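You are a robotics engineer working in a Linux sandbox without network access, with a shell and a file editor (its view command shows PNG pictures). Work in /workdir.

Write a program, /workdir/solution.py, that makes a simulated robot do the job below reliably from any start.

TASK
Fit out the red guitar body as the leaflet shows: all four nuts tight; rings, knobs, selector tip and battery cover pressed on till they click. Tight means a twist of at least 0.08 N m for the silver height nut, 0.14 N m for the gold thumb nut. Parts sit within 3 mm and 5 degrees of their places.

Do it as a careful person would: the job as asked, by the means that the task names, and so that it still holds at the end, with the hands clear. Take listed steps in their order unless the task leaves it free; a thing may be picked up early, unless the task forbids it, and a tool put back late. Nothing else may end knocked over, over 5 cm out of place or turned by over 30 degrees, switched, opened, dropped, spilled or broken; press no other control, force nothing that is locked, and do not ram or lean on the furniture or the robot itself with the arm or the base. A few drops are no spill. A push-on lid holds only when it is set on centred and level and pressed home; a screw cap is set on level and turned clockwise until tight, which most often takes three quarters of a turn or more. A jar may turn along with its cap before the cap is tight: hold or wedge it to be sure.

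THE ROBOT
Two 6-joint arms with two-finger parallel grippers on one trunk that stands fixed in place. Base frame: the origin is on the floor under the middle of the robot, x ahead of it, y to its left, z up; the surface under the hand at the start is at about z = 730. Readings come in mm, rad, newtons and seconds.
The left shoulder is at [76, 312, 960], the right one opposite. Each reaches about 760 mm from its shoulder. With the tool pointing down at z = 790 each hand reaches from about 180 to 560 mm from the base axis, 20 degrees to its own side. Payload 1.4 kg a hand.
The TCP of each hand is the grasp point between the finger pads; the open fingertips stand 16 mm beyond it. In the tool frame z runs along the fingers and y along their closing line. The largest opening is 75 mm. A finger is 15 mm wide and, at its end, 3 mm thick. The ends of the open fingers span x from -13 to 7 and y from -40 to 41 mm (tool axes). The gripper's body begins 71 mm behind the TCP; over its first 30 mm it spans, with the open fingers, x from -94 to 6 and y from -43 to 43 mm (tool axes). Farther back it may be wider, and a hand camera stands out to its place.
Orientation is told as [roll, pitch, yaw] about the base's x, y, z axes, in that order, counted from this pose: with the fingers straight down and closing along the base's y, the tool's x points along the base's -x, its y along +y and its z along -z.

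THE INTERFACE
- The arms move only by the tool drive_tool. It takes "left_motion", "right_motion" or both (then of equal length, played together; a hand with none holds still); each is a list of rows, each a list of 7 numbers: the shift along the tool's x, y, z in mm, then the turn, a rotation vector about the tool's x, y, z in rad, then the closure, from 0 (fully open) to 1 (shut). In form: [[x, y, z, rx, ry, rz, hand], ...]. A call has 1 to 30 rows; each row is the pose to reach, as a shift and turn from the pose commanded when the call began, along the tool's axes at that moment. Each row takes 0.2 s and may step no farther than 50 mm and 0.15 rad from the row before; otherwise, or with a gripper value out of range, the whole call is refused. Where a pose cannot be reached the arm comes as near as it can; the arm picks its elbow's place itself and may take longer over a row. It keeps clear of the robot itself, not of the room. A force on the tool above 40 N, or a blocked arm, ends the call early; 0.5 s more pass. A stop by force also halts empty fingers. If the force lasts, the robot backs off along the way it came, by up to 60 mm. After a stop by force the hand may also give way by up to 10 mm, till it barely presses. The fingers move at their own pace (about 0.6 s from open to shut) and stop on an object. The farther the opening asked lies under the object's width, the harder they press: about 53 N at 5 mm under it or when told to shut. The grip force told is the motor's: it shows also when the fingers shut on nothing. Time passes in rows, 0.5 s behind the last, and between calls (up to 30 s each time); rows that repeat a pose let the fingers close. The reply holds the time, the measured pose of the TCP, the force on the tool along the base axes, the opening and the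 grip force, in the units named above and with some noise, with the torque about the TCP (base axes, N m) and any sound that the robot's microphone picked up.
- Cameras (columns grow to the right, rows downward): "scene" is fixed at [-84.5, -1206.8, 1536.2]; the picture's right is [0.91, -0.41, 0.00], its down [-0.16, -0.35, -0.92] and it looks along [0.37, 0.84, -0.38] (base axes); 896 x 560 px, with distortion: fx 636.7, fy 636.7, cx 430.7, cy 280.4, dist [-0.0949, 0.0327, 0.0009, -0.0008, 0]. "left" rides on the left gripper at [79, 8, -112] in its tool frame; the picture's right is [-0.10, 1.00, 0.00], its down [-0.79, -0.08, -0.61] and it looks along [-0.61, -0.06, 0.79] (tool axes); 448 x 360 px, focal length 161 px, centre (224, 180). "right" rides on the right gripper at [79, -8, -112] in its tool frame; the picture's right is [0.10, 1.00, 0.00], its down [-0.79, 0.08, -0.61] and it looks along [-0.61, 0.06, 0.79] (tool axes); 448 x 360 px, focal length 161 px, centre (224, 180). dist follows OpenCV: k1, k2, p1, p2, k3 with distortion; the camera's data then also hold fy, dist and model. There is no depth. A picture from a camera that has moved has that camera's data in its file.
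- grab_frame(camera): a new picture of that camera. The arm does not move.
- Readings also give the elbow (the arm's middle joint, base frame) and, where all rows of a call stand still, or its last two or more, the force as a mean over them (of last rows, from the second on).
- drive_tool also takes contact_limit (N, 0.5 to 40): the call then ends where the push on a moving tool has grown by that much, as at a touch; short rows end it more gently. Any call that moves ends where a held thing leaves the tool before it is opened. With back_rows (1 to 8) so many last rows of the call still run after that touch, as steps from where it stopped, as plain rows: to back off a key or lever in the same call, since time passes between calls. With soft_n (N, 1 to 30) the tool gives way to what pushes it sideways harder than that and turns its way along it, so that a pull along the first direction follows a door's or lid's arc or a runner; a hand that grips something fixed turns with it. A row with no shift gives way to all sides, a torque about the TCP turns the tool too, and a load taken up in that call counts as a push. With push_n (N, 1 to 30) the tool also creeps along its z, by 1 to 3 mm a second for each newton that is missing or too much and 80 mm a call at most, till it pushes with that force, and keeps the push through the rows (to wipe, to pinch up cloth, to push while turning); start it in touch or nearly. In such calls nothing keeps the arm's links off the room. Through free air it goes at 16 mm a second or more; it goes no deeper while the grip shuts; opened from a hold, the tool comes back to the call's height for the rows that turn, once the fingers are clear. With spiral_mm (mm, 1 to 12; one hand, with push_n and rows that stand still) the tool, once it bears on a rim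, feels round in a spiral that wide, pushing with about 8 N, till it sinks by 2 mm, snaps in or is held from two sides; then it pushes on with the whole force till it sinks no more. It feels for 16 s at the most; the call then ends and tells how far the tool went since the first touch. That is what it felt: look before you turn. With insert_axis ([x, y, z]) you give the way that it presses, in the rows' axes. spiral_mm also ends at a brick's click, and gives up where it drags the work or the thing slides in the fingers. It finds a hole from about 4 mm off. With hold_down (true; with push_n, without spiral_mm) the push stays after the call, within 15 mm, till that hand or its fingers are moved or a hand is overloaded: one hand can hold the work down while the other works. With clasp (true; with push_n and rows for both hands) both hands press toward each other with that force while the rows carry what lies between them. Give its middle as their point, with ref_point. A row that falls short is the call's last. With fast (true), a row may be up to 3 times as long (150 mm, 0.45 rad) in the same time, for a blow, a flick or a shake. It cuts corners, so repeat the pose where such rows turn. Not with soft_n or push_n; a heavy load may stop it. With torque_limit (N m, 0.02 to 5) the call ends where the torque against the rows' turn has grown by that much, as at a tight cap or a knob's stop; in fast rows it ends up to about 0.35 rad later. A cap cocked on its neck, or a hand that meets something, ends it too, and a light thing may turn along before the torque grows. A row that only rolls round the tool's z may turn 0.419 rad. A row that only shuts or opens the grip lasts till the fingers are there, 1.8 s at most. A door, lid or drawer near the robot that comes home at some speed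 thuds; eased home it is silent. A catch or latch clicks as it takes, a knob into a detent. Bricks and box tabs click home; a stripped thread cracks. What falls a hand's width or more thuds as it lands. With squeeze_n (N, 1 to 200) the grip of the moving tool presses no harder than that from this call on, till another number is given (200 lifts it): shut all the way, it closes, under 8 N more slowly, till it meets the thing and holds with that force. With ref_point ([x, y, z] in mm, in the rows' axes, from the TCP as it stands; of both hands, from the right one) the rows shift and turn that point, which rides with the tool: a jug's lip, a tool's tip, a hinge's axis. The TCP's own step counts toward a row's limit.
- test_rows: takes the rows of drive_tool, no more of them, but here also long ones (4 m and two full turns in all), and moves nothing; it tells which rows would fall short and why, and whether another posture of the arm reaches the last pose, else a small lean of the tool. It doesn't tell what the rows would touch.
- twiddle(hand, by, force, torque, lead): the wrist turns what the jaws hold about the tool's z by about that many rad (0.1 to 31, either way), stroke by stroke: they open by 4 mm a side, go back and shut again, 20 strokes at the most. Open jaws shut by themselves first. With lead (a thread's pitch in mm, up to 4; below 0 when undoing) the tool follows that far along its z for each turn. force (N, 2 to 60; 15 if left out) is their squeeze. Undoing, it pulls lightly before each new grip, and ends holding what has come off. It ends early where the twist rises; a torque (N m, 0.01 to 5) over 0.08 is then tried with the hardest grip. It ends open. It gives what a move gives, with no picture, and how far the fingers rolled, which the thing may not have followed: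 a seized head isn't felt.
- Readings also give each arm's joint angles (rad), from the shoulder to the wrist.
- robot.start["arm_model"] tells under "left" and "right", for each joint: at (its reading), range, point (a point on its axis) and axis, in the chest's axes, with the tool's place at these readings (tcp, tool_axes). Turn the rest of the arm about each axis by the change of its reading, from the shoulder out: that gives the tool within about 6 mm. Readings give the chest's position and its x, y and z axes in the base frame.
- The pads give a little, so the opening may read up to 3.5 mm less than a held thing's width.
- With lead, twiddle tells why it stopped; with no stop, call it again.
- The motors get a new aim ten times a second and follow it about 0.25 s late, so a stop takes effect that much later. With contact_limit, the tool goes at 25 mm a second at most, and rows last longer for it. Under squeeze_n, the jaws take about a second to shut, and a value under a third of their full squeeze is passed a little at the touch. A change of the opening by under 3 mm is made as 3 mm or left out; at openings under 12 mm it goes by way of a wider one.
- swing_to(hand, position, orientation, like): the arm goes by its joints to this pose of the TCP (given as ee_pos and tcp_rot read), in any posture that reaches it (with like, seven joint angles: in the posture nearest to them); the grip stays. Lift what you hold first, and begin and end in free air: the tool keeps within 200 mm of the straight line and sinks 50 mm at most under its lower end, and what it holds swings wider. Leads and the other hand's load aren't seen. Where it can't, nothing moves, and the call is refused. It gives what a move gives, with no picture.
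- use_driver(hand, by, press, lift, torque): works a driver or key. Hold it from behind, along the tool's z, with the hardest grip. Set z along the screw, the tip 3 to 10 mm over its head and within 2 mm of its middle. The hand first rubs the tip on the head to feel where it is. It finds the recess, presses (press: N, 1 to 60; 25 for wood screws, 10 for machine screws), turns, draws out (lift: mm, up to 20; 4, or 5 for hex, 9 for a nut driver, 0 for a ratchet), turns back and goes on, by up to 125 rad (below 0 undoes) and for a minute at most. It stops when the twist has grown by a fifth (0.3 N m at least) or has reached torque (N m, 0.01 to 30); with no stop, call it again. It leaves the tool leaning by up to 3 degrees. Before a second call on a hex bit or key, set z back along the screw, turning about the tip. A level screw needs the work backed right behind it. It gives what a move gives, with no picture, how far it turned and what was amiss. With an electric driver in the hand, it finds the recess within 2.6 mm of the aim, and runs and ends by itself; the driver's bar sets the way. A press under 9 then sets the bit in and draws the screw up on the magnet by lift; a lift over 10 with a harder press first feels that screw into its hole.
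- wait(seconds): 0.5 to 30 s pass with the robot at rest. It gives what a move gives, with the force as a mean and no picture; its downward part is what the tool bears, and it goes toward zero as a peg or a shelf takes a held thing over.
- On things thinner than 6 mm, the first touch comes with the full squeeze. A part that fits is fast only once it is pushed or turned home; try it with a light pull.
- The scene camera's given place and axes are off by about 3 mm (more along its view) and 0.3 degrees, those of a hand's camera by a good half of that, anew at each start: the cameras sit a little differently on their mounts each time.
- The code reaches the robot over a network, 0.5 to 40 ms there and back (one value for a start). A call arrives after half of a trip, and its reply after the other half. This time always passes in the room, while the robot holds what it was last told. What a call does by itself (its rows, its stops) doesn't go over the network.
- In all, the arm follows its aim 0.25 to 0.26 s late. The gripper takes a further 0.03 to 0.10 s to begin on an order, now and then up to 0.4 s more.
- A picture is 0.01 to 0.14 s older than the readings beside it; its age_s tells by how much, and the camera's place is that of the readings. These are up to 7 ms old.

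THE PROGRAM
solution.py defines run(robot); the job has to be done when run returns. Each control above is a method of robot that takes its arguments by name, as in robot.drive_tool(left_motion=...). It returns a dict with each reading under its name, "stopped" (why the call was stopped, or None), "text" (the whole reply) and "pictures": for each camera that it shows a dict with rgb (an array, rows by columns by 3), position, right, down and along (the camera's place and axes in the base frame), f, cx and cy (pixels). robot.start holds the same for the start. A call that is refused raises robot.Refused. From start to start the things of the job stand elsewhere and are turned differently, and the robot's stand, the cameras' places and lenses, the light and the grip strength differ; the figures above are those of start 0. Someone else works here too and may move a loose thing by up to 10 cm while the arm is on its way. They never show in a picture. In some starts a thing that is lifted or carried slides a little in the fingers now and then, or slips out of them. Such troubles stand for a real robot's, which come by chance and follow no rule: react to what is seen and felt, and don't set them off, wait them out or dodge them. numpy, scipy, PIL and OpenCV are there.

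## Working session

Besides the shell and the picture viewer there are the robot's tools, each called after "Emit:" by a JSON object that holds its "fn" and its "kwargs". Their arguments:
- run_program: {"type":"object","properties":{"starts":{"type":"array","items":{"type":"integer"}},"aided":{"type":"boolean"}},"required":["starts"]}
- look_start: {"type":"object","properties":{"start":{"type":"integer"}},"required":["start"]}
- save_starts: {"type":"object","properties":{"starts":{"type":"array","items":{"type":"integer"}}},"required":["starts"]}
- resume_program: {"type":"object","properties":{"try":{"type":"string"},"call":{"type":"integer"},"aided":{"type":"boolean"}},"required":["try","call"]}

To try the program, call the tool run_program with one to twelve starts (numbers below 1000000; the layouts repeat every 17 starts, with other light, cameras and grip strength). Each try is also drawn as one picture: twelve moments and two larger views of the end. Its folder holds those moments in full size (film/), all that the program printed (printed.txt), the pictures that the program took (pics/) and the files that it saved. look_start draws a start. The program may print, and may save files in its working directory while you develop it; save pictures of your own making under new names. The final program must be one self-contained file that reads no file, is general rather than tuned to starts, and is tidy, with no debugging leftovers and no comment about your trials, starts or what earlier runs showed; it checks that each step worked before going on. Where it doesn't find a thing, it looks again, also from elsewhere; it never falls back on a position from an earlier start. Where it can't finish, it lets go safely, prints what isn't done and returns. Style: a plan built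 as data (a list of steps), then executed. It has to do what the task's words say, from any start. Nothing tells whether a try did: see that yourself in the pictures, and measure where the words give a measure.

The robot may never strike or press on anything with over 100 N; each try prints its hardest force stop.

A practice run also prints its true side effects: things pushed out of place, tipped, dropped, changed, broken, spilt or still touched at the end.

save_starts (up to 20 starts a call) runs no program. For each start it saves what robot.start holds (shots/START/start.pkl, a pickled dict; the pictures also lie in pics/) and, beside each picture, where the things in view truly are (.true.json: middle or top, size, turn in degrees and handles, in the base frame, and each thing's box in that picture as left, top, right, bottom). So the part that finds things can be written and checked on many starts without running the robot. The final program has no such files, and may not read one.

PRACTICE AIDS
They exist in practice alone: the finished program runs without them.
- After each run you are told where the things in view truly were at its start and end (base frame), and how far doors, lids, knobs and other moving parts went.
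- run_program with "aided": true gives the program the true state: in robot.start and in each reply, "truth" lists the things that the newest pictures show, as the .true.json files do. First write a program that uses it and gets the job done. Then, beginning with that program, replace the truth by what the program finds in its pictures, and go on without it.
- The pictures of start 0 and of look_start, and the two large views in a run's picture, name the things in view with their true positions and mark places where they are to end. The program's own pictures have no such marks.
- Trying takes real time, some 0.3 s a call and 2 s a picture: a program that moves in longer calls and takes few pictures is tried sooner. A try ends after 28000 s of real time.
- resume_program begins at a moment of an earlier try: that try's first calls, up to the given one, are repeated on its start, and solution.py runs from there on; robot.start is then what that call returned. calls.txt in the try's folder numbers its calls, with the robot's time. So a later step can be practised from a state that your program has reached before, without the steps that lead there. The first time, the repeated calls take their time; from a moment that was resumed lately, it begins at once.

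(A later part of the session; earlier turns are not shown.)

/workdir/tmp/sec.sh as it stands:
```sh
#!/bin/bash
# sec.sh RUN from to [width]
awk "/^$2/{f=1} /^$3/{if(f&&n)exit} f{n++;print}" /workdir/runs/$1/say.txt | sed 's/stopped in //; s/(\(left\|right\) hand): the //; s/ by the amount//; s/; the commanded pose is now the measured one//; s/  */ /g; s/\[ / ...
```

```bash
cd /workdir; for s in 210 211; do tmp/sec.sh 037_start$s "^control plate" "^battery cover" 130 | grep -v "base" | awk '/ dab|load/{n++; if(n>10 && n%5)next} {print}' | head -52; echo; done; tmp/sec.sh 037_start229 "^selector tip" "^knob" 130 | grep "seen\|put at\|TROUBLE\|final" | head -40
```

```text
control plate t 2630 call 1177 real 1650 cpu 147
 seen [1.0] [0.76] [310.7 161.4 -24.8] T12 err [-0.6 2.5 -0.8] trueT 13
 plan 13.5 take 2.3 onward 3.4 stops 240
 seen [1.04, 0.42] [0.75, 0.74] [310.7 159.2 -23.6] T13 err [-0.7 0.3 0.4] trueT 13
 plan 13.5 take 2.2 onward 3.4 stops 240
 right tilt 40 final False opening 48 miss [0.1 -0.2 -0.9]
 width 29.4 of 30.0
 load 0.63 found 53/51 value 0.32 gain 0.06 moved 0.9 err [-0.5 -0.8 0.2] trueT 14
 put at [-240. -102. -36.] tilt 53 slant 0 lift 0.0 miss [1.5 -0.9 -0.1]
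 seen [1.13] [0.78] [-240.4 -102.7 -19.5] T0 err [-0.7 -0.6 0.5] trueT 0
 plan 4.6 take 1.0 onward 3.4 stops 0
 seen [1.09, 1.2] [0.78, 0.77] [-239.8 -102.8 -19.5] T0 err [-0.2 -0.7 0.5] trueT 0
 left tilt 0 final True opening 48 miss [0. 1.2 1.4]
 width 29.2 of 30.0
 load 0.75 found 102/100 value 1.02 gain -0.00 moved 1.2 err [0.9 -1.4 0.1] trueT 1
 fitting at tilt 1 lift 1.5
 load 0.72 found 97/98 value 1.01 gain 0.02 moved 0.3 err [4.3 0.8 -0.6] trueT 1
 load 0.73 found 97/99 value 1.11 gain 0.02 moved 0.1 err [5. 0.9 -0.5] trueT 1
 dab 0 aim [0. 0.] top 14.5 landed [0.1 -0.6 14.1] now [-0.1 -0.6 13.8]
 load 0.73 found 97/99 value 1.20 gain 0.01 moved 0.2 err [5.5 0.2 -0.4] trueT 1
 dab 1 aim [-0.2 0.5] top 14.5 landed [0.1 0. 13.9] now [0.1 -0.2 13.6]
 load 0.73 found 98/98 value 1.17 gain 0.02 moved 0.1 err [5.2 0.3 -0.6] trueT 1
 dab 2 aim [-1.2 0.2] top 14.5 landed [-0.6 -0.1 13.7] now [-1.1 -0.1 13.4]
 load 0.72 found 97/99 value 1.18 gain 0.03 moved 0.1 err [5.4 0.8 -0. ] trueT 1
 dab 5 aim [1.8 -0.8] top 14.5 landed [1.7 -0.7 13.7] now [1.1 -0.7 13.3]
 load 0.75 found 100/102 value 1.21 gain 0.02 moved 0.2 err [6.2 0.1 -0. ] trueT 1
 dab 10 aim [2.5 -0.2] top 14.5 landed [2.4 -1.2 13.1] now [2.1 -1.1 12.9]
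 load 0.73 found 98/99 value 1.20 gain 0.02 moved 0.1 err [5.4 0.7 -0.6] trueT 1
 dab 15 aim [-2.8 0.8] top 14.5 landed [-1.8 -0.3 13.2] now [-2.5 0.1 13. ]
 load 0.72 found 97/99 value 1.14 gain 0.02 moved 0.2 err [5.6 0.4 -0.6] trueT 1
 dab 20 aim [3.8 -0.5] top 14.5 landed [3.4 -1.4 13.3] now [3.8 -1.7 13.2]
 TROUBLE the control plate did not go in | 
 put at [-240. -102. -36.] tilt 2 slant 0 lift 0.0 miss [0.1 -0.3 0.1]
 seen [1.21] [0.78] [-240.2 -102.4 -19.5] T0 err [-1.6 -0.3 0.5] trueT 0
 plan 7.6 take 1.0 onward 6.3 stops 0
 seen [1.17, 1.08] [0.77, 0.79] [-239.3 -102.4 -19.5] T0 err [-0.7 -0.3 0.5] trueT 0
 left tilt 22 final True opening 48 miss [-1.1 0.8 1.4]
 width 29.2 of 30.0
 fitting at tilt 23 lift 3.7
 load 0.79 found 102/103 value 0.71 gain 0.00 moved 0.2 err [1.6 -0.4 -0.2] trueT 1
 sink left -1.5 z 16.9 F [0.2, -0.6, -0.9] w 29.2
 inspect 0.85/0.88 found 96/97 like 1.19 off [0. 0.6 -0.9 0. 0.1 -0.6] true [-96.7 -84.1 2. ] yaw -91.0 T 0

control plate t 3029 call 1348 real 2001 cpu 204
 seen [1.56] [0.76] [429.4 -82.9 -28.1] T22 err [-2. 0.2 -4.1] trueT 13
 plan 15.2 take 3.7 onward 3.7 stops 246
 seen [1.29, 1.02] [0.64, 0.64] [430.4 -83.4 -24.3] T15 err [-1. -0.3 -0.3] trueT 13
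 plan 12.3 take 1.4 onward 3.7 stops 246
 seen [1.23, 1.06, 1.06] [0.62, 0.65, 0.7] [431.4 -84.8 -24.6] T15 err [0.1 -1.7 -0.6] trueT 13
 right tilt 9 final False opening 48 miss [-0.2 0.4 0.8]
 width 29.1 of 30.0
 load 0.70 found 89/91 value 0.85 gain 0.04 moved 1.8 err [0.1 -0.6 -1.4] trueT 13
 put at [18. -150. -36.] tilt 7 slant 0 lift 0.0 miss [1.6 -1.8 -0.9]
 seen [1.17] [0.66] [21.4 -152.4 -19.5] T0 err [1. -1.3 0.5] trueT 0
 plan 7.4 take 1.2 onward 3.7 stops 0
 seen [1.4] [0.81] [19.3 -151.5 -19.5] T0 err [-1. -0.4 0.5] trueT 0
 plan 5.4 take 1.4 onward 3.7 stops 0
 seen [1.36, 1.24] [0.81, 0.77] [20.6 -151.6 -19.5] T0 err [0.3 -0.5 0.5] trueT 0
 left tilt 7 final True opening 48 miss [-0.3 -0.5 -0.8]
 width 29.4 of 30.0
 load 0.75 found 102/102 value 0.83 gain 0.01 moved 1.0 err [1.1 0.1 -0.1] trueT 0
 fitting at tilt 8 lift 4.1
 TROUBLE the arm was stopped on its way | stops so far: 1 | row 4 held thing left the tool
 lost the load
 seen [0.2] [0.58] [22.8 -138.9 -21.3] T69 err [-0.6 -0.8 -0.3] trueT 68
 plan 29.7 take 6.4 onward 3.7 stops 246
 seen [0.2, 0.18] [0.6, 0.73] [22.6 -138.6 -21.3] T69 err [-0.7 -0.5 -0.3] trueT 68
 left tilt 21 final False opening 23 miss [0.2 0.5 0. ]
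 width 4.8 of 5.4
 load 0.74 found 127/126 value -0.13 gain 0.01 moved 1.2 err [-1.9 -0.1 -0.3] trueT 69
 put at [-336. -102. -36.] tilt 20 slant -0 lift 0.0 miss [-0.3 0.4 0.6]
 seen [0.5] [0.72] [-335.1 -101.4 -21.3] T69 err [-0.5 -0.3 -0.3] trueT 68
 plan 19.7 take 3.4 onward 3.7 stops 246
 seen [0.49, 0.31] [0.73, 0.7] [-335.1 -101.8 -21.3] T69 err [-0.4 -0.7 -0.3] trueT 68
 left tilt 24 final False opening 23 miss [0.6 1.2 0.6]
 width 4.8 of 5.4
 load 0.77 found 142/134 value 0.06 gain 0.00 moved 0.8 err [-0.5 -0.2 0.2] trueT 68
 put at [-240. -102. -36.] tilt 44 slant 0 lift 0.0 miss [0.3 -0.6 -0.2]
 seen [1.2] [0.76] [-240.8 -104.3 -19.5] T0 err [-0.2 -1.2 0.5] trueT 0
 plan 4.7 take 1.0 onward 3.7 stops 0
 seen [1.18, 1.25] [0.77, 0.8] [-240. -104.6 -19.5] T0 err [0.6 -1.5 0.5] trueT 0
 left tilt 0 final True opening 48 miss [1. 2.8 0.5]
 width 29.4 of 30.0
 load 0.78 found 103/106 value 0.47 gain 0.02 moved 1.1 err [0.3 -1.7 -0.9] trueT 0
 fitting at tilt 1 lift 2.0
 load 0.77 found 101/105 value 1.06 gain 0.01 moved 0.2 err [0.1 -2. -1.1] trueT 1
 load 0.77 found 101/104 value 1.11 gain 0.01 moved 0.1 err [1.7 -1.5 -0.7] trueT 1
 dab 0 aim [0. 0.] top 14.5 landed [-0.5 -1.3 13.6] now [0.3 -2.1 13.5]
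 load 0.76 found 101/104 value 1.20 gain 0.01 moved 0.3 err [2.7 -0.9 -0.3] trueT 2
 dab 3 aim [-0.2 0.8] top 14.5 landed [0.3 0. 13.5] now [1.1 0.1 13.4]
 load 0.78 found 104/107 value 1.14 gain 0.01 moved 0.1 err [2.1 -1.9 -0.7] trueT 1
 sink left 0.8 z 17.6 F [1.5, -0.7, -1.9] w 29.4
 inspect 0.80/0.86 found 94/92 like 1.40 off [0.6 1.2 -0.9 0.1 0.1 -0.8] true [-93.7 -81.1 2. ] yaw -91.0 T 0

 seen [0.91] [0.72] [327.2 2.3 -30. ] T90 err [-0.1 0.4 0. ] trueT 90
 seen [0.86, 0.64] [0.69, 0.66] [328.2 1.5 -30. ] T90 err [0.8 -0.4 0. ] trueT 90
 seen [0.83, 0.65, 0.54] [0.69, 0.66, 0.6] [328.1 1.4 -30. ] T90 err [0.8 -0.5 0. ] trueT 90
 right tilt 23 final False opening 30 miss [0.3 -0.2 1.2]
 put at [264. -144. -36.] tilt 57 slant 10 lift 0.0 miss [0.4 -0.3 0.1]
 seen [0.44] [0.85] [263.9 -148. -26.5] T0 err [-1.5 0.1 0.5] trueT 180
 seen [0.18, 0.66] [0.73, 0.85] [266.1 -147.9 -26.5] T0 err [0.8 0.2 0.5] trueT 180
 right tilt 0 final True opening 30 miss [-0.1 -0.2 -0.4]
 TROUBLE the selector tip did not go in | 
 put at [42. -150. -36.] tilt 1 slant 0 lift 0.0 miss [-0.5 -0.2 1.5]
 seen [0.63] [0.77] [40.9 -149.3 -26.5] T0 err [-3.5 -0.2 0.5] trueT 180
 seen [0.36, 0.4] [0.69, 0.77] [41.8 -150.8 -26.5] T0 err [-2.5 -1.7 0.5] trueT 180
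 right tilt 7 final True opening 30 miss [-1.5 -0.5 0.3]
 TROUBLE the selector tip did not go in | 
 put at [42. -150. -36.] tilt 7 slant 0 lift 0.0 miss [0.1 -0.6 1.8]
 seen [0.67] [0.78] [41. -149.3 -26.5] T0 err [-2.3 0.8 0.5] trueT 180
 seen [0.62, 0.67] [0.77, 0.84] [41.3 -148.9 -26.5] T0 err [-2. 1.2 0.5] trueT 180
 right tilt 15 final True opening 30 miss [-1. 0.4 0.1]
 TROUBLE the selector tip did not go in | 
 put at [42. -150. -36.] tilt 15 slant 0 lift 0.5 miss [-0.5 -0.3 0.2]
 seen [0.6] [0.77] [41.8 -152.4 -26.5] T0 err [-0.5 -0.3 0.5] trueT 180
 seen [0.51, 0.75] [0.76, 0.88] [41.6 -151.6 -26.5] T0 err [-0.8 0.5 0.5] trueT 180
 right tilt 15 final True opening 30 miss [-1.2 1. -0.5]
 TROUBLE the selector tip did not go in | 
 put at [48. -150. -36.] tilt 15 slant 0 lift 0.4 miss [0.4 -0.2 0.1]
 seen [0.67] [0.75] [47.8 -151.8 -26.5] T0 err [-0.6 0.3 -0.5] trueT 180
 seen [0.6, 0.67] [0.73, 0.84] [47.9 -151.1 -26.5] T0 err [-0.5 1. -0.5] trueT 180
 right tilt 15 final True opening 30 miss [-0.9 0.4 -0.3]
 TROUBLE a pose was out of reach | 
 put at [42. -150. -36.] tilt 19 slant 0 lift 0.0 miss [0.8 -0.5 0.1]
 seen [0.87] [0.71] [37.1 -162.9 -30. ] T90 err [-0.3 -0.8 0. ] trueT 88
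 seen [0.85, 0.61] [0.71, 0.72] [37.4 -162.7 -30. ] T90 err [0.1 -0.6 0. ] trueT 88
 right tilt 15 final False opening 24 miss [-1.7 2.4 2.7]
 put at [264. -144. -36.] tilt 59 slant 15 lift 0.0 miss [-0.6 0.8 -0.6]
 seen [0.41] [0.83] [262.8 -152.1 -26.5] T0 err [1.4 0. 0.5] trueT 0
 seen [0.34, 0.65] [0.8, 0.77] [262.8 -151. -26.5] T0 err [1.5 1.1 0.5] trueT 0
 right tilt 8 final True opening 30 miss [-1.8 0.2 0.4]
```

```bash
cd /workdir && wc -l dev/* && cat dev/25_kinds* && cat dev/80_job*
```

```text
   243 dev/10_geom.py
   163 dev/20_shapes.py
   218 dev/25_kinds.py
   148 dev/30_fit.py
   196 dev/40_arm.py
   310 dev/45_hand.py
    77 dev/50_body.py
   263 dev/55_plan.py
   239 dev/60_see.py
   644 dev/70_act.py
    82 dev/80_job.py
   829 dev/95_weights.py
    28 dev/base0.py
    73 dev/base1.py
     8 dev/head.txt
    25 dev/kin0.py
  3546 total


# ---------------------------------------------------------------- the parts and the ways to hold them

FULL_OPENING = 75.0
ROUND = 24  # so many turns about its axis stand for all those of a round part
PAD = np.array([[7, 16], [-7, 16], [-22, -10], [7, -10]], float)  # a finger's inner face (x, z)
OVER = frame(R=rot(np.pi * Y))  # turns a part upside down
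LEANS = 48  # steps of the fingers' direction about the closing line
SIGHTS = unit(np.array([rot(2.4 * i * Z) @ [np.sqrt(1 - z * z), 0, z] for i, z in enumerate(np.linspace(-1, 1, 200))]))


def hand_points():
    """Points on the hand, how each moves with the opening and with the camera's side, and which are the fingertips'."""
    finger = [(x, y, 16, 1) for x in (-7.5, -2.5, 2.5, 7) for y in (0, 2.5)]
    finger += [(x, y, z, 1) for back, outer, z in ((-10.5, 3.4, 11), (-13.5, 4, 6), (-17, 4.6, 0), (-22, 5.2, -7))
               for x in (back, 7) for y in (0, outer)]
    finger += [(x, y, z, 0) for back, outer, z in ((-36, 10, -21), (-50, 15, -35), (-92, 20, -50), (-92, 25, -64))
               for x, y in ((back, 0), (back, outer / 2), (back / 2, outer * 0.7), (8, 0), (8, outer))]
    finger += [(8, y, z, 0) for outer, z in ((7.5, -14), (12.5, -28), (17.5, -42)) for y in (0, outer)]
    points = [(x, side * y, z, side / 2, 0, tip) for x, y, z, tip in finger for side in (-1, 1)]
    body = [(x, -66) for x in (-94, -70, -45, -20, 8)] + [(-94, -101), (8, -101)]
    points += [(x, y, z, 0, 0, 0) for x, z in body for y in np.linspace(-44, 44, 6)]
    rim = [(x, -66) for x in (-82, -57, -32, -11, -2)] + [(8, -78), (8, -90)]
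    points += [(x, y, z, 0, 0, 0) for x, z in rim for y in (-44, 44)]
    points += [(8, y, -66, 0, 0, 0) for y in (-35, -18, 18, 35)]
    camera = ((58, -108), (72, -98), (88, -104), (100, -120))
    points += [(x, y, z, 0, 1, 0) for x, z in camera for y in (-15, 0, 15)]
    points += [(-44 + x, y, z, 0, 0, 0) for z in (-150, -230) for x, y in circle(36, n=6)]
    points = np.array(points, float)
    return points[:, :3], points[:, 3:4] * Y, points[:, 4:5] * Y, points[:, 5].astype(int)


HAND, HAND_OPENS, HAND_CAMERA, HAND_TIP = hand_points()


def hand_at(width, camera_y=0.0):
    return HAND + HAND_CAMERA * camera_y + HAND_OPENS * np.asarray(width, float)[..., None, None]


@dataclass(eq=False)
class Pinch:
    """Two opposite sides of a part: the middle between them, the closing line, the width,
    and half of the line along which the pads should touch."""
    centre: tuple
    axis: np.ndarray
    width: float
    line: np.ndarray
    cost: float = 0.0
    final: bool = True  # whether the part can be fitted in this hold


@dataclass(eq=False)
class Kind:
    name: str
    shape: Shape
    pinches: list
    turns: int = 2  # how many turns about its z leave it the same
    two_sided: bool = False  # the same upside down
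    topple: float = 0.0  # the slant (rad) from which it is sure to fall upright
    lies: tuple = (Z,)  # which of its axes may point up where it is found
    rests: tuple = (Z,)  # and which when it is set down
    count: int = 1
    gold: float = None  # the height over which it is gold, if its colour tells how it lies
    gilt: tuple = (0, 1)  # the least and the most of its surface that may look golden
    plain: bool = False  # it has a top that no picture shows

    def __post_init__(self):
        self.corners = self.shape.corners()
        self.skin, self.facing = self.shape.skin(300)
        self.area = np.maximum(self.facing @ unit(np.ones(3)), 0).sum()
        self.round = self.turns == ROUND
        self.radius = np.linalg.norm(self.corners[:, :2], axis=1).max()
        self.levers = np.linalg.norm(cross(self.corners[:, None], np.eye(3)), axis=2).max(0)
        self.girth = self.corners[:, :2].max(0).min()
        self.bottom, self.top = self.corners[:, 2].min(), self.corners[:, 2].max()
        alike = [rot(2 * np.pi * i / self.turns * Z) for i in range(self.turns)]
        self.alike = np.array([frame(R=R) for R in alike + [R @ OVER[:3, :3] for R in alike if self.two_sided]])
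        spins = np.linspace(0, 2 * np.pi / ROUND, 4, endpoint=False) if self.round else [0]
        self.placings = np.vstack([frame(R=rot(spin * Z)) @ self.alike for spin in spins])

    def edge_sights(self):
        """For each way to look at the part, which of its edge samples it does not hide itself."""
        e = self.shape.edges
        return np.array([~self.shape.blocks(e[:, :3] + 0.7 * (e[:, 6:9] + e[:, 9:12]), 170 * way) for way in SIGHTS])

    def edge_length(self):
        return np.mean([self.shape.seen_from(170 * way)[:, 13].sum() for way in SIGHTS[::10]])

    def nearest(self, pose, other):
        """Of the poses that leave the part lying as it does, the one nearest to the other."""
        best = min(pose @ self.alike, key=lambda T: apart(T, other))
        return frame(pose[:3, 3], turn_onto(other[:3, 2], best[:3, 2]) @ other[:3, :3]) if self.round else best

    def pad_spots(self, pinch, R):
        """Where on the pads a pinch may lie, the best place for each height, with the length that they touch."""
        spots = np.array([[x, 0, z] for x in np.arange(-8, 14.0) for z in np.arange(0, 25.0)])
        across = cross(pinch.axis, unit(pinch.line))
        touch = np.linspace(-1, 1, 15)[:, None] * pinch.line + np.array([-2, 0, 2])[:, None, None] * across
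        edges = np.roll(PAD, -1, 0) - PAD
        inward = unit(np.c_[-edges[:, 1], edges[:, 0]])
        on_pad = (touch @ R + spots[:, None, None])[..., ::2] @ inward.T - (PAD * inward).sum(1)
        lengths = np.clip(on_pad.min(-1) + 0.5, 0, 1).mean(-1) * 2 * np.linalg.norm(pinch.line)
        held = np.minimum(0.7 * lengths.min(1) + 0.3 * lengths.mean(1), 12) - 0.03 * np.abs(spots[:, 0] - 1)
        best = set()
        for up in self.lies:
            reversible = self.two_sided or self.round and not up[2]
            if abs(up @ pinch.axis) < 0.5 and abs(up @ R[:, 2]) > 0.3 and (reversible or up @ R[:, 2] < 0):
                levels = (spots @ (up @ R) / max(1, self.top / 5)).round()
                best |= {np.where(levels == level, held, 0).argmax() for level in np.unique(levels[held > 2.5])}
        return [(spots[i], held[i]) for i in sorted(best)]

    def grasps(self):
        """The tool's poses in the part's frame, and for each its pinch, its lean and its cost."""
        poses, rows = [], []
        for (i, pinch), lean in itertools.product(enumerate(self.pinches), range(LEANS)):
            along = rot(2 * np.pi * lean / LEANS * pinch.axis) @ (-Z if abs(pinch.axis[2]) < 0.5 else X)
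            R = np.c_[cross(pinch.axis, along), pinch.axis, along]
            for spot, held in self.pad_spots(pinch, R):
                T = frame(pinch.centre - R @ spot, R)
                if self.shape.gap(apply(T, hand_at(pinch.width + 2) + np.arange(-3, 3)[:, None, None] * Z)).min() > 0:
                    poses.append(T)
                    rows.append((i, lean, pinch.cost + 8 / held, pinch.width, pinch.final))
        pinch, lean, cost, width, final = np.array(rows).T
        return SimpleNamespace(poses=np.array(poses), pinch=pinch.astype(int), lean=lean.astype(int),
                               cost=cost, width=width, final=final > 0)

    def toppled(self):
        """For each slant, and each grasp of the part held so aslant, the like grasp of the upright part."""
        g, steps, found = self.grasps, round(self.topple * LEANS / (2 * np.pi)), {}
        for step, j in itertools.product(range(-steps, steps + 1), range(len(g.cost))):
            R = rot(2 * np.pi * step / LEANS * g.poses[j, :3, 1])
            place = resting(self, R, self.bottom * Z) @ g.poses[j, :, 3]
            like = (g.pinch == g.pinch[j]) & (g.lean == (g.lean[j] + step) % LEANS)
            far = np.where(like, np.abs(g.poses[:, 2, 3] - place[2]), np.inf)
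            found.setdefault(step, []).append(far.argmin() if like.any() else j)
        return found


def resting(kind, R, spot):
    """The pose in which a part that is turned so stands on a spot."""
    return frame(spot - (kind.corners @ R.T)[:, 2].min() * Z, R)


def either_way(*pinches):
    """These pinches, with the hand one way round and the other."""
    return [replace(pinch, axis=side * pinch.axis) for pinch in pinches for side in (-1, 1)]


def wall_pinches(centre, axis, width, reach):
    return either_way(*[Pinch(centre * axis + s * cross(Z, axis), axis, width, 4 * Z, 1, final=False)
                        for s in (-reach, 0, reach)])


SIDES = (Z, X, -X)
PICKUP_PINCHES = [Pinch((0, 0, 3), X, 38, 10 * Z), Pinch((0, 0, 0), Y, 70, 12 * Z, 3),
                  Pinch((0, 0, 0), Z, 26, 12 * X, 1, final=False)]
TAILPIECE = Kind("tailpiece", bar_shape(18, 102, 6.5, 41, 3.8),
                 [Pinch((0, y, 0), X, 18, 6.5 * Z, abs(y) / 15, final=abs(y) < 30) for y in (0, -22, 22, -44, 44)]
                 + [Pinch((0, 0, 0), Z, 13, 9 * X, 1, final=False)], lies=SIDES + (-Z,), rests=SIDES)
HEIGHT_NUT = Kind("height nut", nut_shape(9.9, 4, 2.7),
                  [Pinch((0, 0, 0), Y, 20, 4 * Z), Pinch((0, 0, 0), Z, 8, 8 * X, 1, final=False)],
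                  ROUND, True, 0.55, lies=(Z, X), rests=(Z, X), count=2, gilt=(0, 0.35))
BRIDGE = Kind("bridge", bar_shape(14, 92, 5, 37, 3.3),
              [Pinch((0, y, 0), X, 14, 5 * Z, abs(y) / 15, final=abs(y) < 30) for y in (0, -20, 20, -40, 40)]
              + [Pinch((0, 0, 0), Z, 10, 7 * X, 1, final=False)], lies=SIDES + (-Z,), rests=SIDES)
THUMB_NUT = Kind("thumb nut", nut_shape(10.4, 6, 3.3),
                 [Pinch((0, 0, 0), Y, 21, 6 * Z), Pinch((0, 0, 0), Z, 12, 8 * X, 1, final=False)],
                 ROUND, topple=0.55, lies=(Z, X, -Z), rests=(Z, X), count=2, gold=-np.inf, gilt=(0.2, 1), plain=True)
SILVER_PICKUP, BLACK_PICKUP = (Kind(colour + " pickup", pickup_shape(), PICKUP_PINCHES, topple=0.4,
                                    lies=SIDES + (-Z,), rests=SIDES) for colour in ("silver", "black"))
RING = Kind("ring", ring_shape(),
            [Pinch((0, 0, 0), X, 52, 4 * Z), *wall_pinches(41, Y, 10, 9), *wall_pinches(22.9, X, 6.2, 24)], count=2)
BATTERY = Kind("battery", battery_shape(),
               either_way(Pinch((0, 0, 0), Y, 26, 8.5 * Z), Pinch((0, 0, 0), X, 48, 8.5 * Z, 1),
                          Pinch((0, 0, 0), Z, 17, 12 * Y, 1, final=False)),
               1, topple=0.4, lies=(Z, Y, -Y, -Z), rests=(Z, Y, -Y))
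SELECTOR = Kind("selector", selector_shape(),
                [Pinch((0, 0, 0.4), Y, 15, 4.1 * Z), Pinch((0, 0, 12), Y, 3.6, 7 * Z, 2.5),
                 Pinch((0, 0, -4.4), Y, 32, 4 * Z, 3, final=False)], ROUND, lies=(Z, np.array([0.897, 0, 0.442])))
PLATE_LIES = (Z, np.array([0, 0.933, 0.359]), np.array([0, -0.933, 0.359]))
PLATE = Kind("control plate", plate_shape(),
             either_way(*[Pinch((x, 0, -0.3), Y, 30, 8 * X, abs(x) / 15, final=not x) for x in (0, -SHAFT_X, SHAFT_X)],
                        *[Pinch((x, 0, 9), rot(turn * Z) @ X, 5.4, 5 * Z, 2, final=False)
                          for x in (-SHAFT_X, SHAFT_X) for turn in np.arange(4) * np.pi / 4],
                        *[Pinch((x, 0, -9), X, 20, 5 * Z, 5, final=False) for x in (-SHAFT_X, SHAFT_X)]),
             1, lies=PLATE_LIES, rests=PLATE_LIES, topple=0.3)
COVER = Kind("battery cover", cover_shape(),
             [Pinch((0, 0, 4), Y, 11.2, 5 * Z), Pinch((0, 0, 4), X, 33, 5 * Z, 0.5)], topple=0.4)
TIP = Kind("selector tip", tip_shape(), [Pinch((0, 0, -1.5), Y, 12, 7.5 * Z)], ROUND, topple=0.27,
           lies=(Z, X), rests=(Z, X))
KNOB = Kind("knob", knob_shape(), [Pinch((0, 0, -1), Y, 21, 7 * Z), Pinch((0, 0, 0), Z, 17, 8 * X, 1, final=False)],
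            ROUND, topple=0.4, lies=(Z, X, -Z), rests=(Z, X), count=2, gold=8.3)
KINDS = [TAILPIECE, HEIGHT_NUT, BRIDGE, THUMB_NUT, SILVER_PICKUP, BLACK_PICKUP, RING, BATTERY, SELECTOR, PLATE,
         COVER, TIP, KNOB]


@dataclass(eq=False)
class Part:
    kind: Kind
    pose: np.ndarray
    seen_at: float = np.inf  # from how far its pose was found
    fitted: bool = False
    seat: np.ndarray = None  # where a fitted part would be without any play
    turned: float = 0.0  # how far a nut has been turned on its post
    twists: list = field(default_factory=list)  # what was read while it turned freely

    @property
    def place(self):
        return self.pose[:3, 3]

    @property
    def upright(self):
        return (abs(self.pose[2, 2]) if self.kind.two_sided else self.pose[2, 2]) > 0.9995


# ---------------------------------------------------------------- the job


@dataclass(eq=False)
class Step:
    """One part of the leaflet, and how it goes on."""
    number: int  # of the leaflet's picture
    kind: Kind
    seat: tuple  # the part's middle when it is home
    entry: float  # how far over its seat, or its first thread, it meets the rim
    drop: float = 0.0  # how far over its seat it may be let go
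    thread: float = 0.0  # how far it is screwed down
    twist: float = 0.0  # and with how many N m at least
    clicks: float = 0.0  # the most force (N) with which it is pressed till it clicks
    on: Kind = None  # the fitted part that it goes onto and is lined up with
    covers: str = None  # the pocket that it hides

    def goal(self, base=None):
        """Where the part goes in; on a base, it follows that one's play."""
        pose = frame(np.add(self.seat, self.thread * Z))
        return pose if base is None else base.pose @ inv(base.seat) @ pose


PLAN = [
    Step(2, HEIGHT_NUT, (BRIDGE_X, BRIDGE_Y, 6), 14.5, drop=2, thread=5, twist=0.08),
    Step(2, HEIGHT_NUT, (BRIDGE_X, -BRIDGE_Y, 6), 14.5, drop=2, thread=5, twist=0.08),
    Step(2, TAILPIECE, (TAIL_X, 0, 9), 22.5, drop=6),
    Step(3, BRIDGE, (BRIDGE_X, 0, 15), 11.5, drop=4),
    Step(3, THUMB_NUT, (TAIL_X, TAIL_Y, 22), 3.2, thread=6, twist=0.14),
    Step(3, THUMB_NUT, (TAIL_X, -TAIL_Y, 22), 3.2, thread=6, twist=0.14),
    Step(4, SILVER_PICKUP, (PICKUP_X[0], 0, -1), 14, drop=6, covers="silver pickup"),
    Step(4, BLACK_PICKUP, (PICKUP_X[1], 0, -1), 14, drop=6, covers="black pickup"),
    Step(5, RING, (PICKUP_X[0], 0, 4), 11.6, clicks=32, on=SILVER_PICKUP),
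    Step(5, RING, (PICKUP_X[1], 0, 4), 11.6, clicks=32, on=BLACK_PICKUP),
    Step(6, BATTERY, (*BATTERY_AT, -14), 22.5, drop=16),
    Step(6, SELECTOR, (*SELECTOR_AT, 5), 16, drop=5, covers="selector"),
    Step(6, PLATE, (*PLATE_AT, 2), 14.5, drop=5, covers="plate"),
    Step(7, COVER, (BATTERY_AT[0] + 0.3, BATTERY_AT[1] + 0.7, 5), 4, clicks=26, covers="battery"),
    Step(7, TIP, (*SELECTOR_AT, 23.5), 11.5, clicks=26, on=SELECTOR),
    Step(7, KNOB, (PLATE_AT[0] + SHAFT_X, PLATE_AT[1], 15), 12, clicks=32, on=PLATE),
    Step(7, KNOB, (PLATE_AT[0] - SHAFT_X, PLATE_AT[1], 15), 12, clicks=32, on=PLATE),
]
TRIES = 8
FAULTS = (Trouble, ValueError, cv2.error)  # the last two come from a fit that has nothing to go by


def do_step(bench, step):
    """Carry one step out, with new tries after troubles."""
    part = None
    for tries_left in reversed(range(TRIES)):
        try:
            if part not in bench.parts or not part.fitted:
                part = bench.place(step)
            bench.make_sure(part, step)
            if step.thread:
                bench.tighten(part, step)
            bench.loosen(0.5, 1.0)
            return
        except FAULTS as trouble:
            say(f"  TROUBLE {trouble} | {last_stop()}")
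            with contextlib.suppress(*FAULTS):
                bench.recover()
            if not tries_left:
                raise Trouble(f"at step {step.number} of the leaflet, {trouble}") from trouble


def run(robot):
    bench, left = Bench(robot), list(PLAN)
    try:
        bench.start_up()
        say(known_parts(bench))
        while left:
            do_step(bench, left[0])
            del left[0]
    except FAULTS as trouble:
        print(f"Stopped: {trouble}.")
    for hand in sorted(bench.hands, key=lambda hand: hand is not bench.busy):
        with contextlib.suppress(Trouble):
            hand.travel(PARKED)
    print("Not done: " + ", ".join(step.kind.name for step in left) if left else "The guitar is fitted out.")
```

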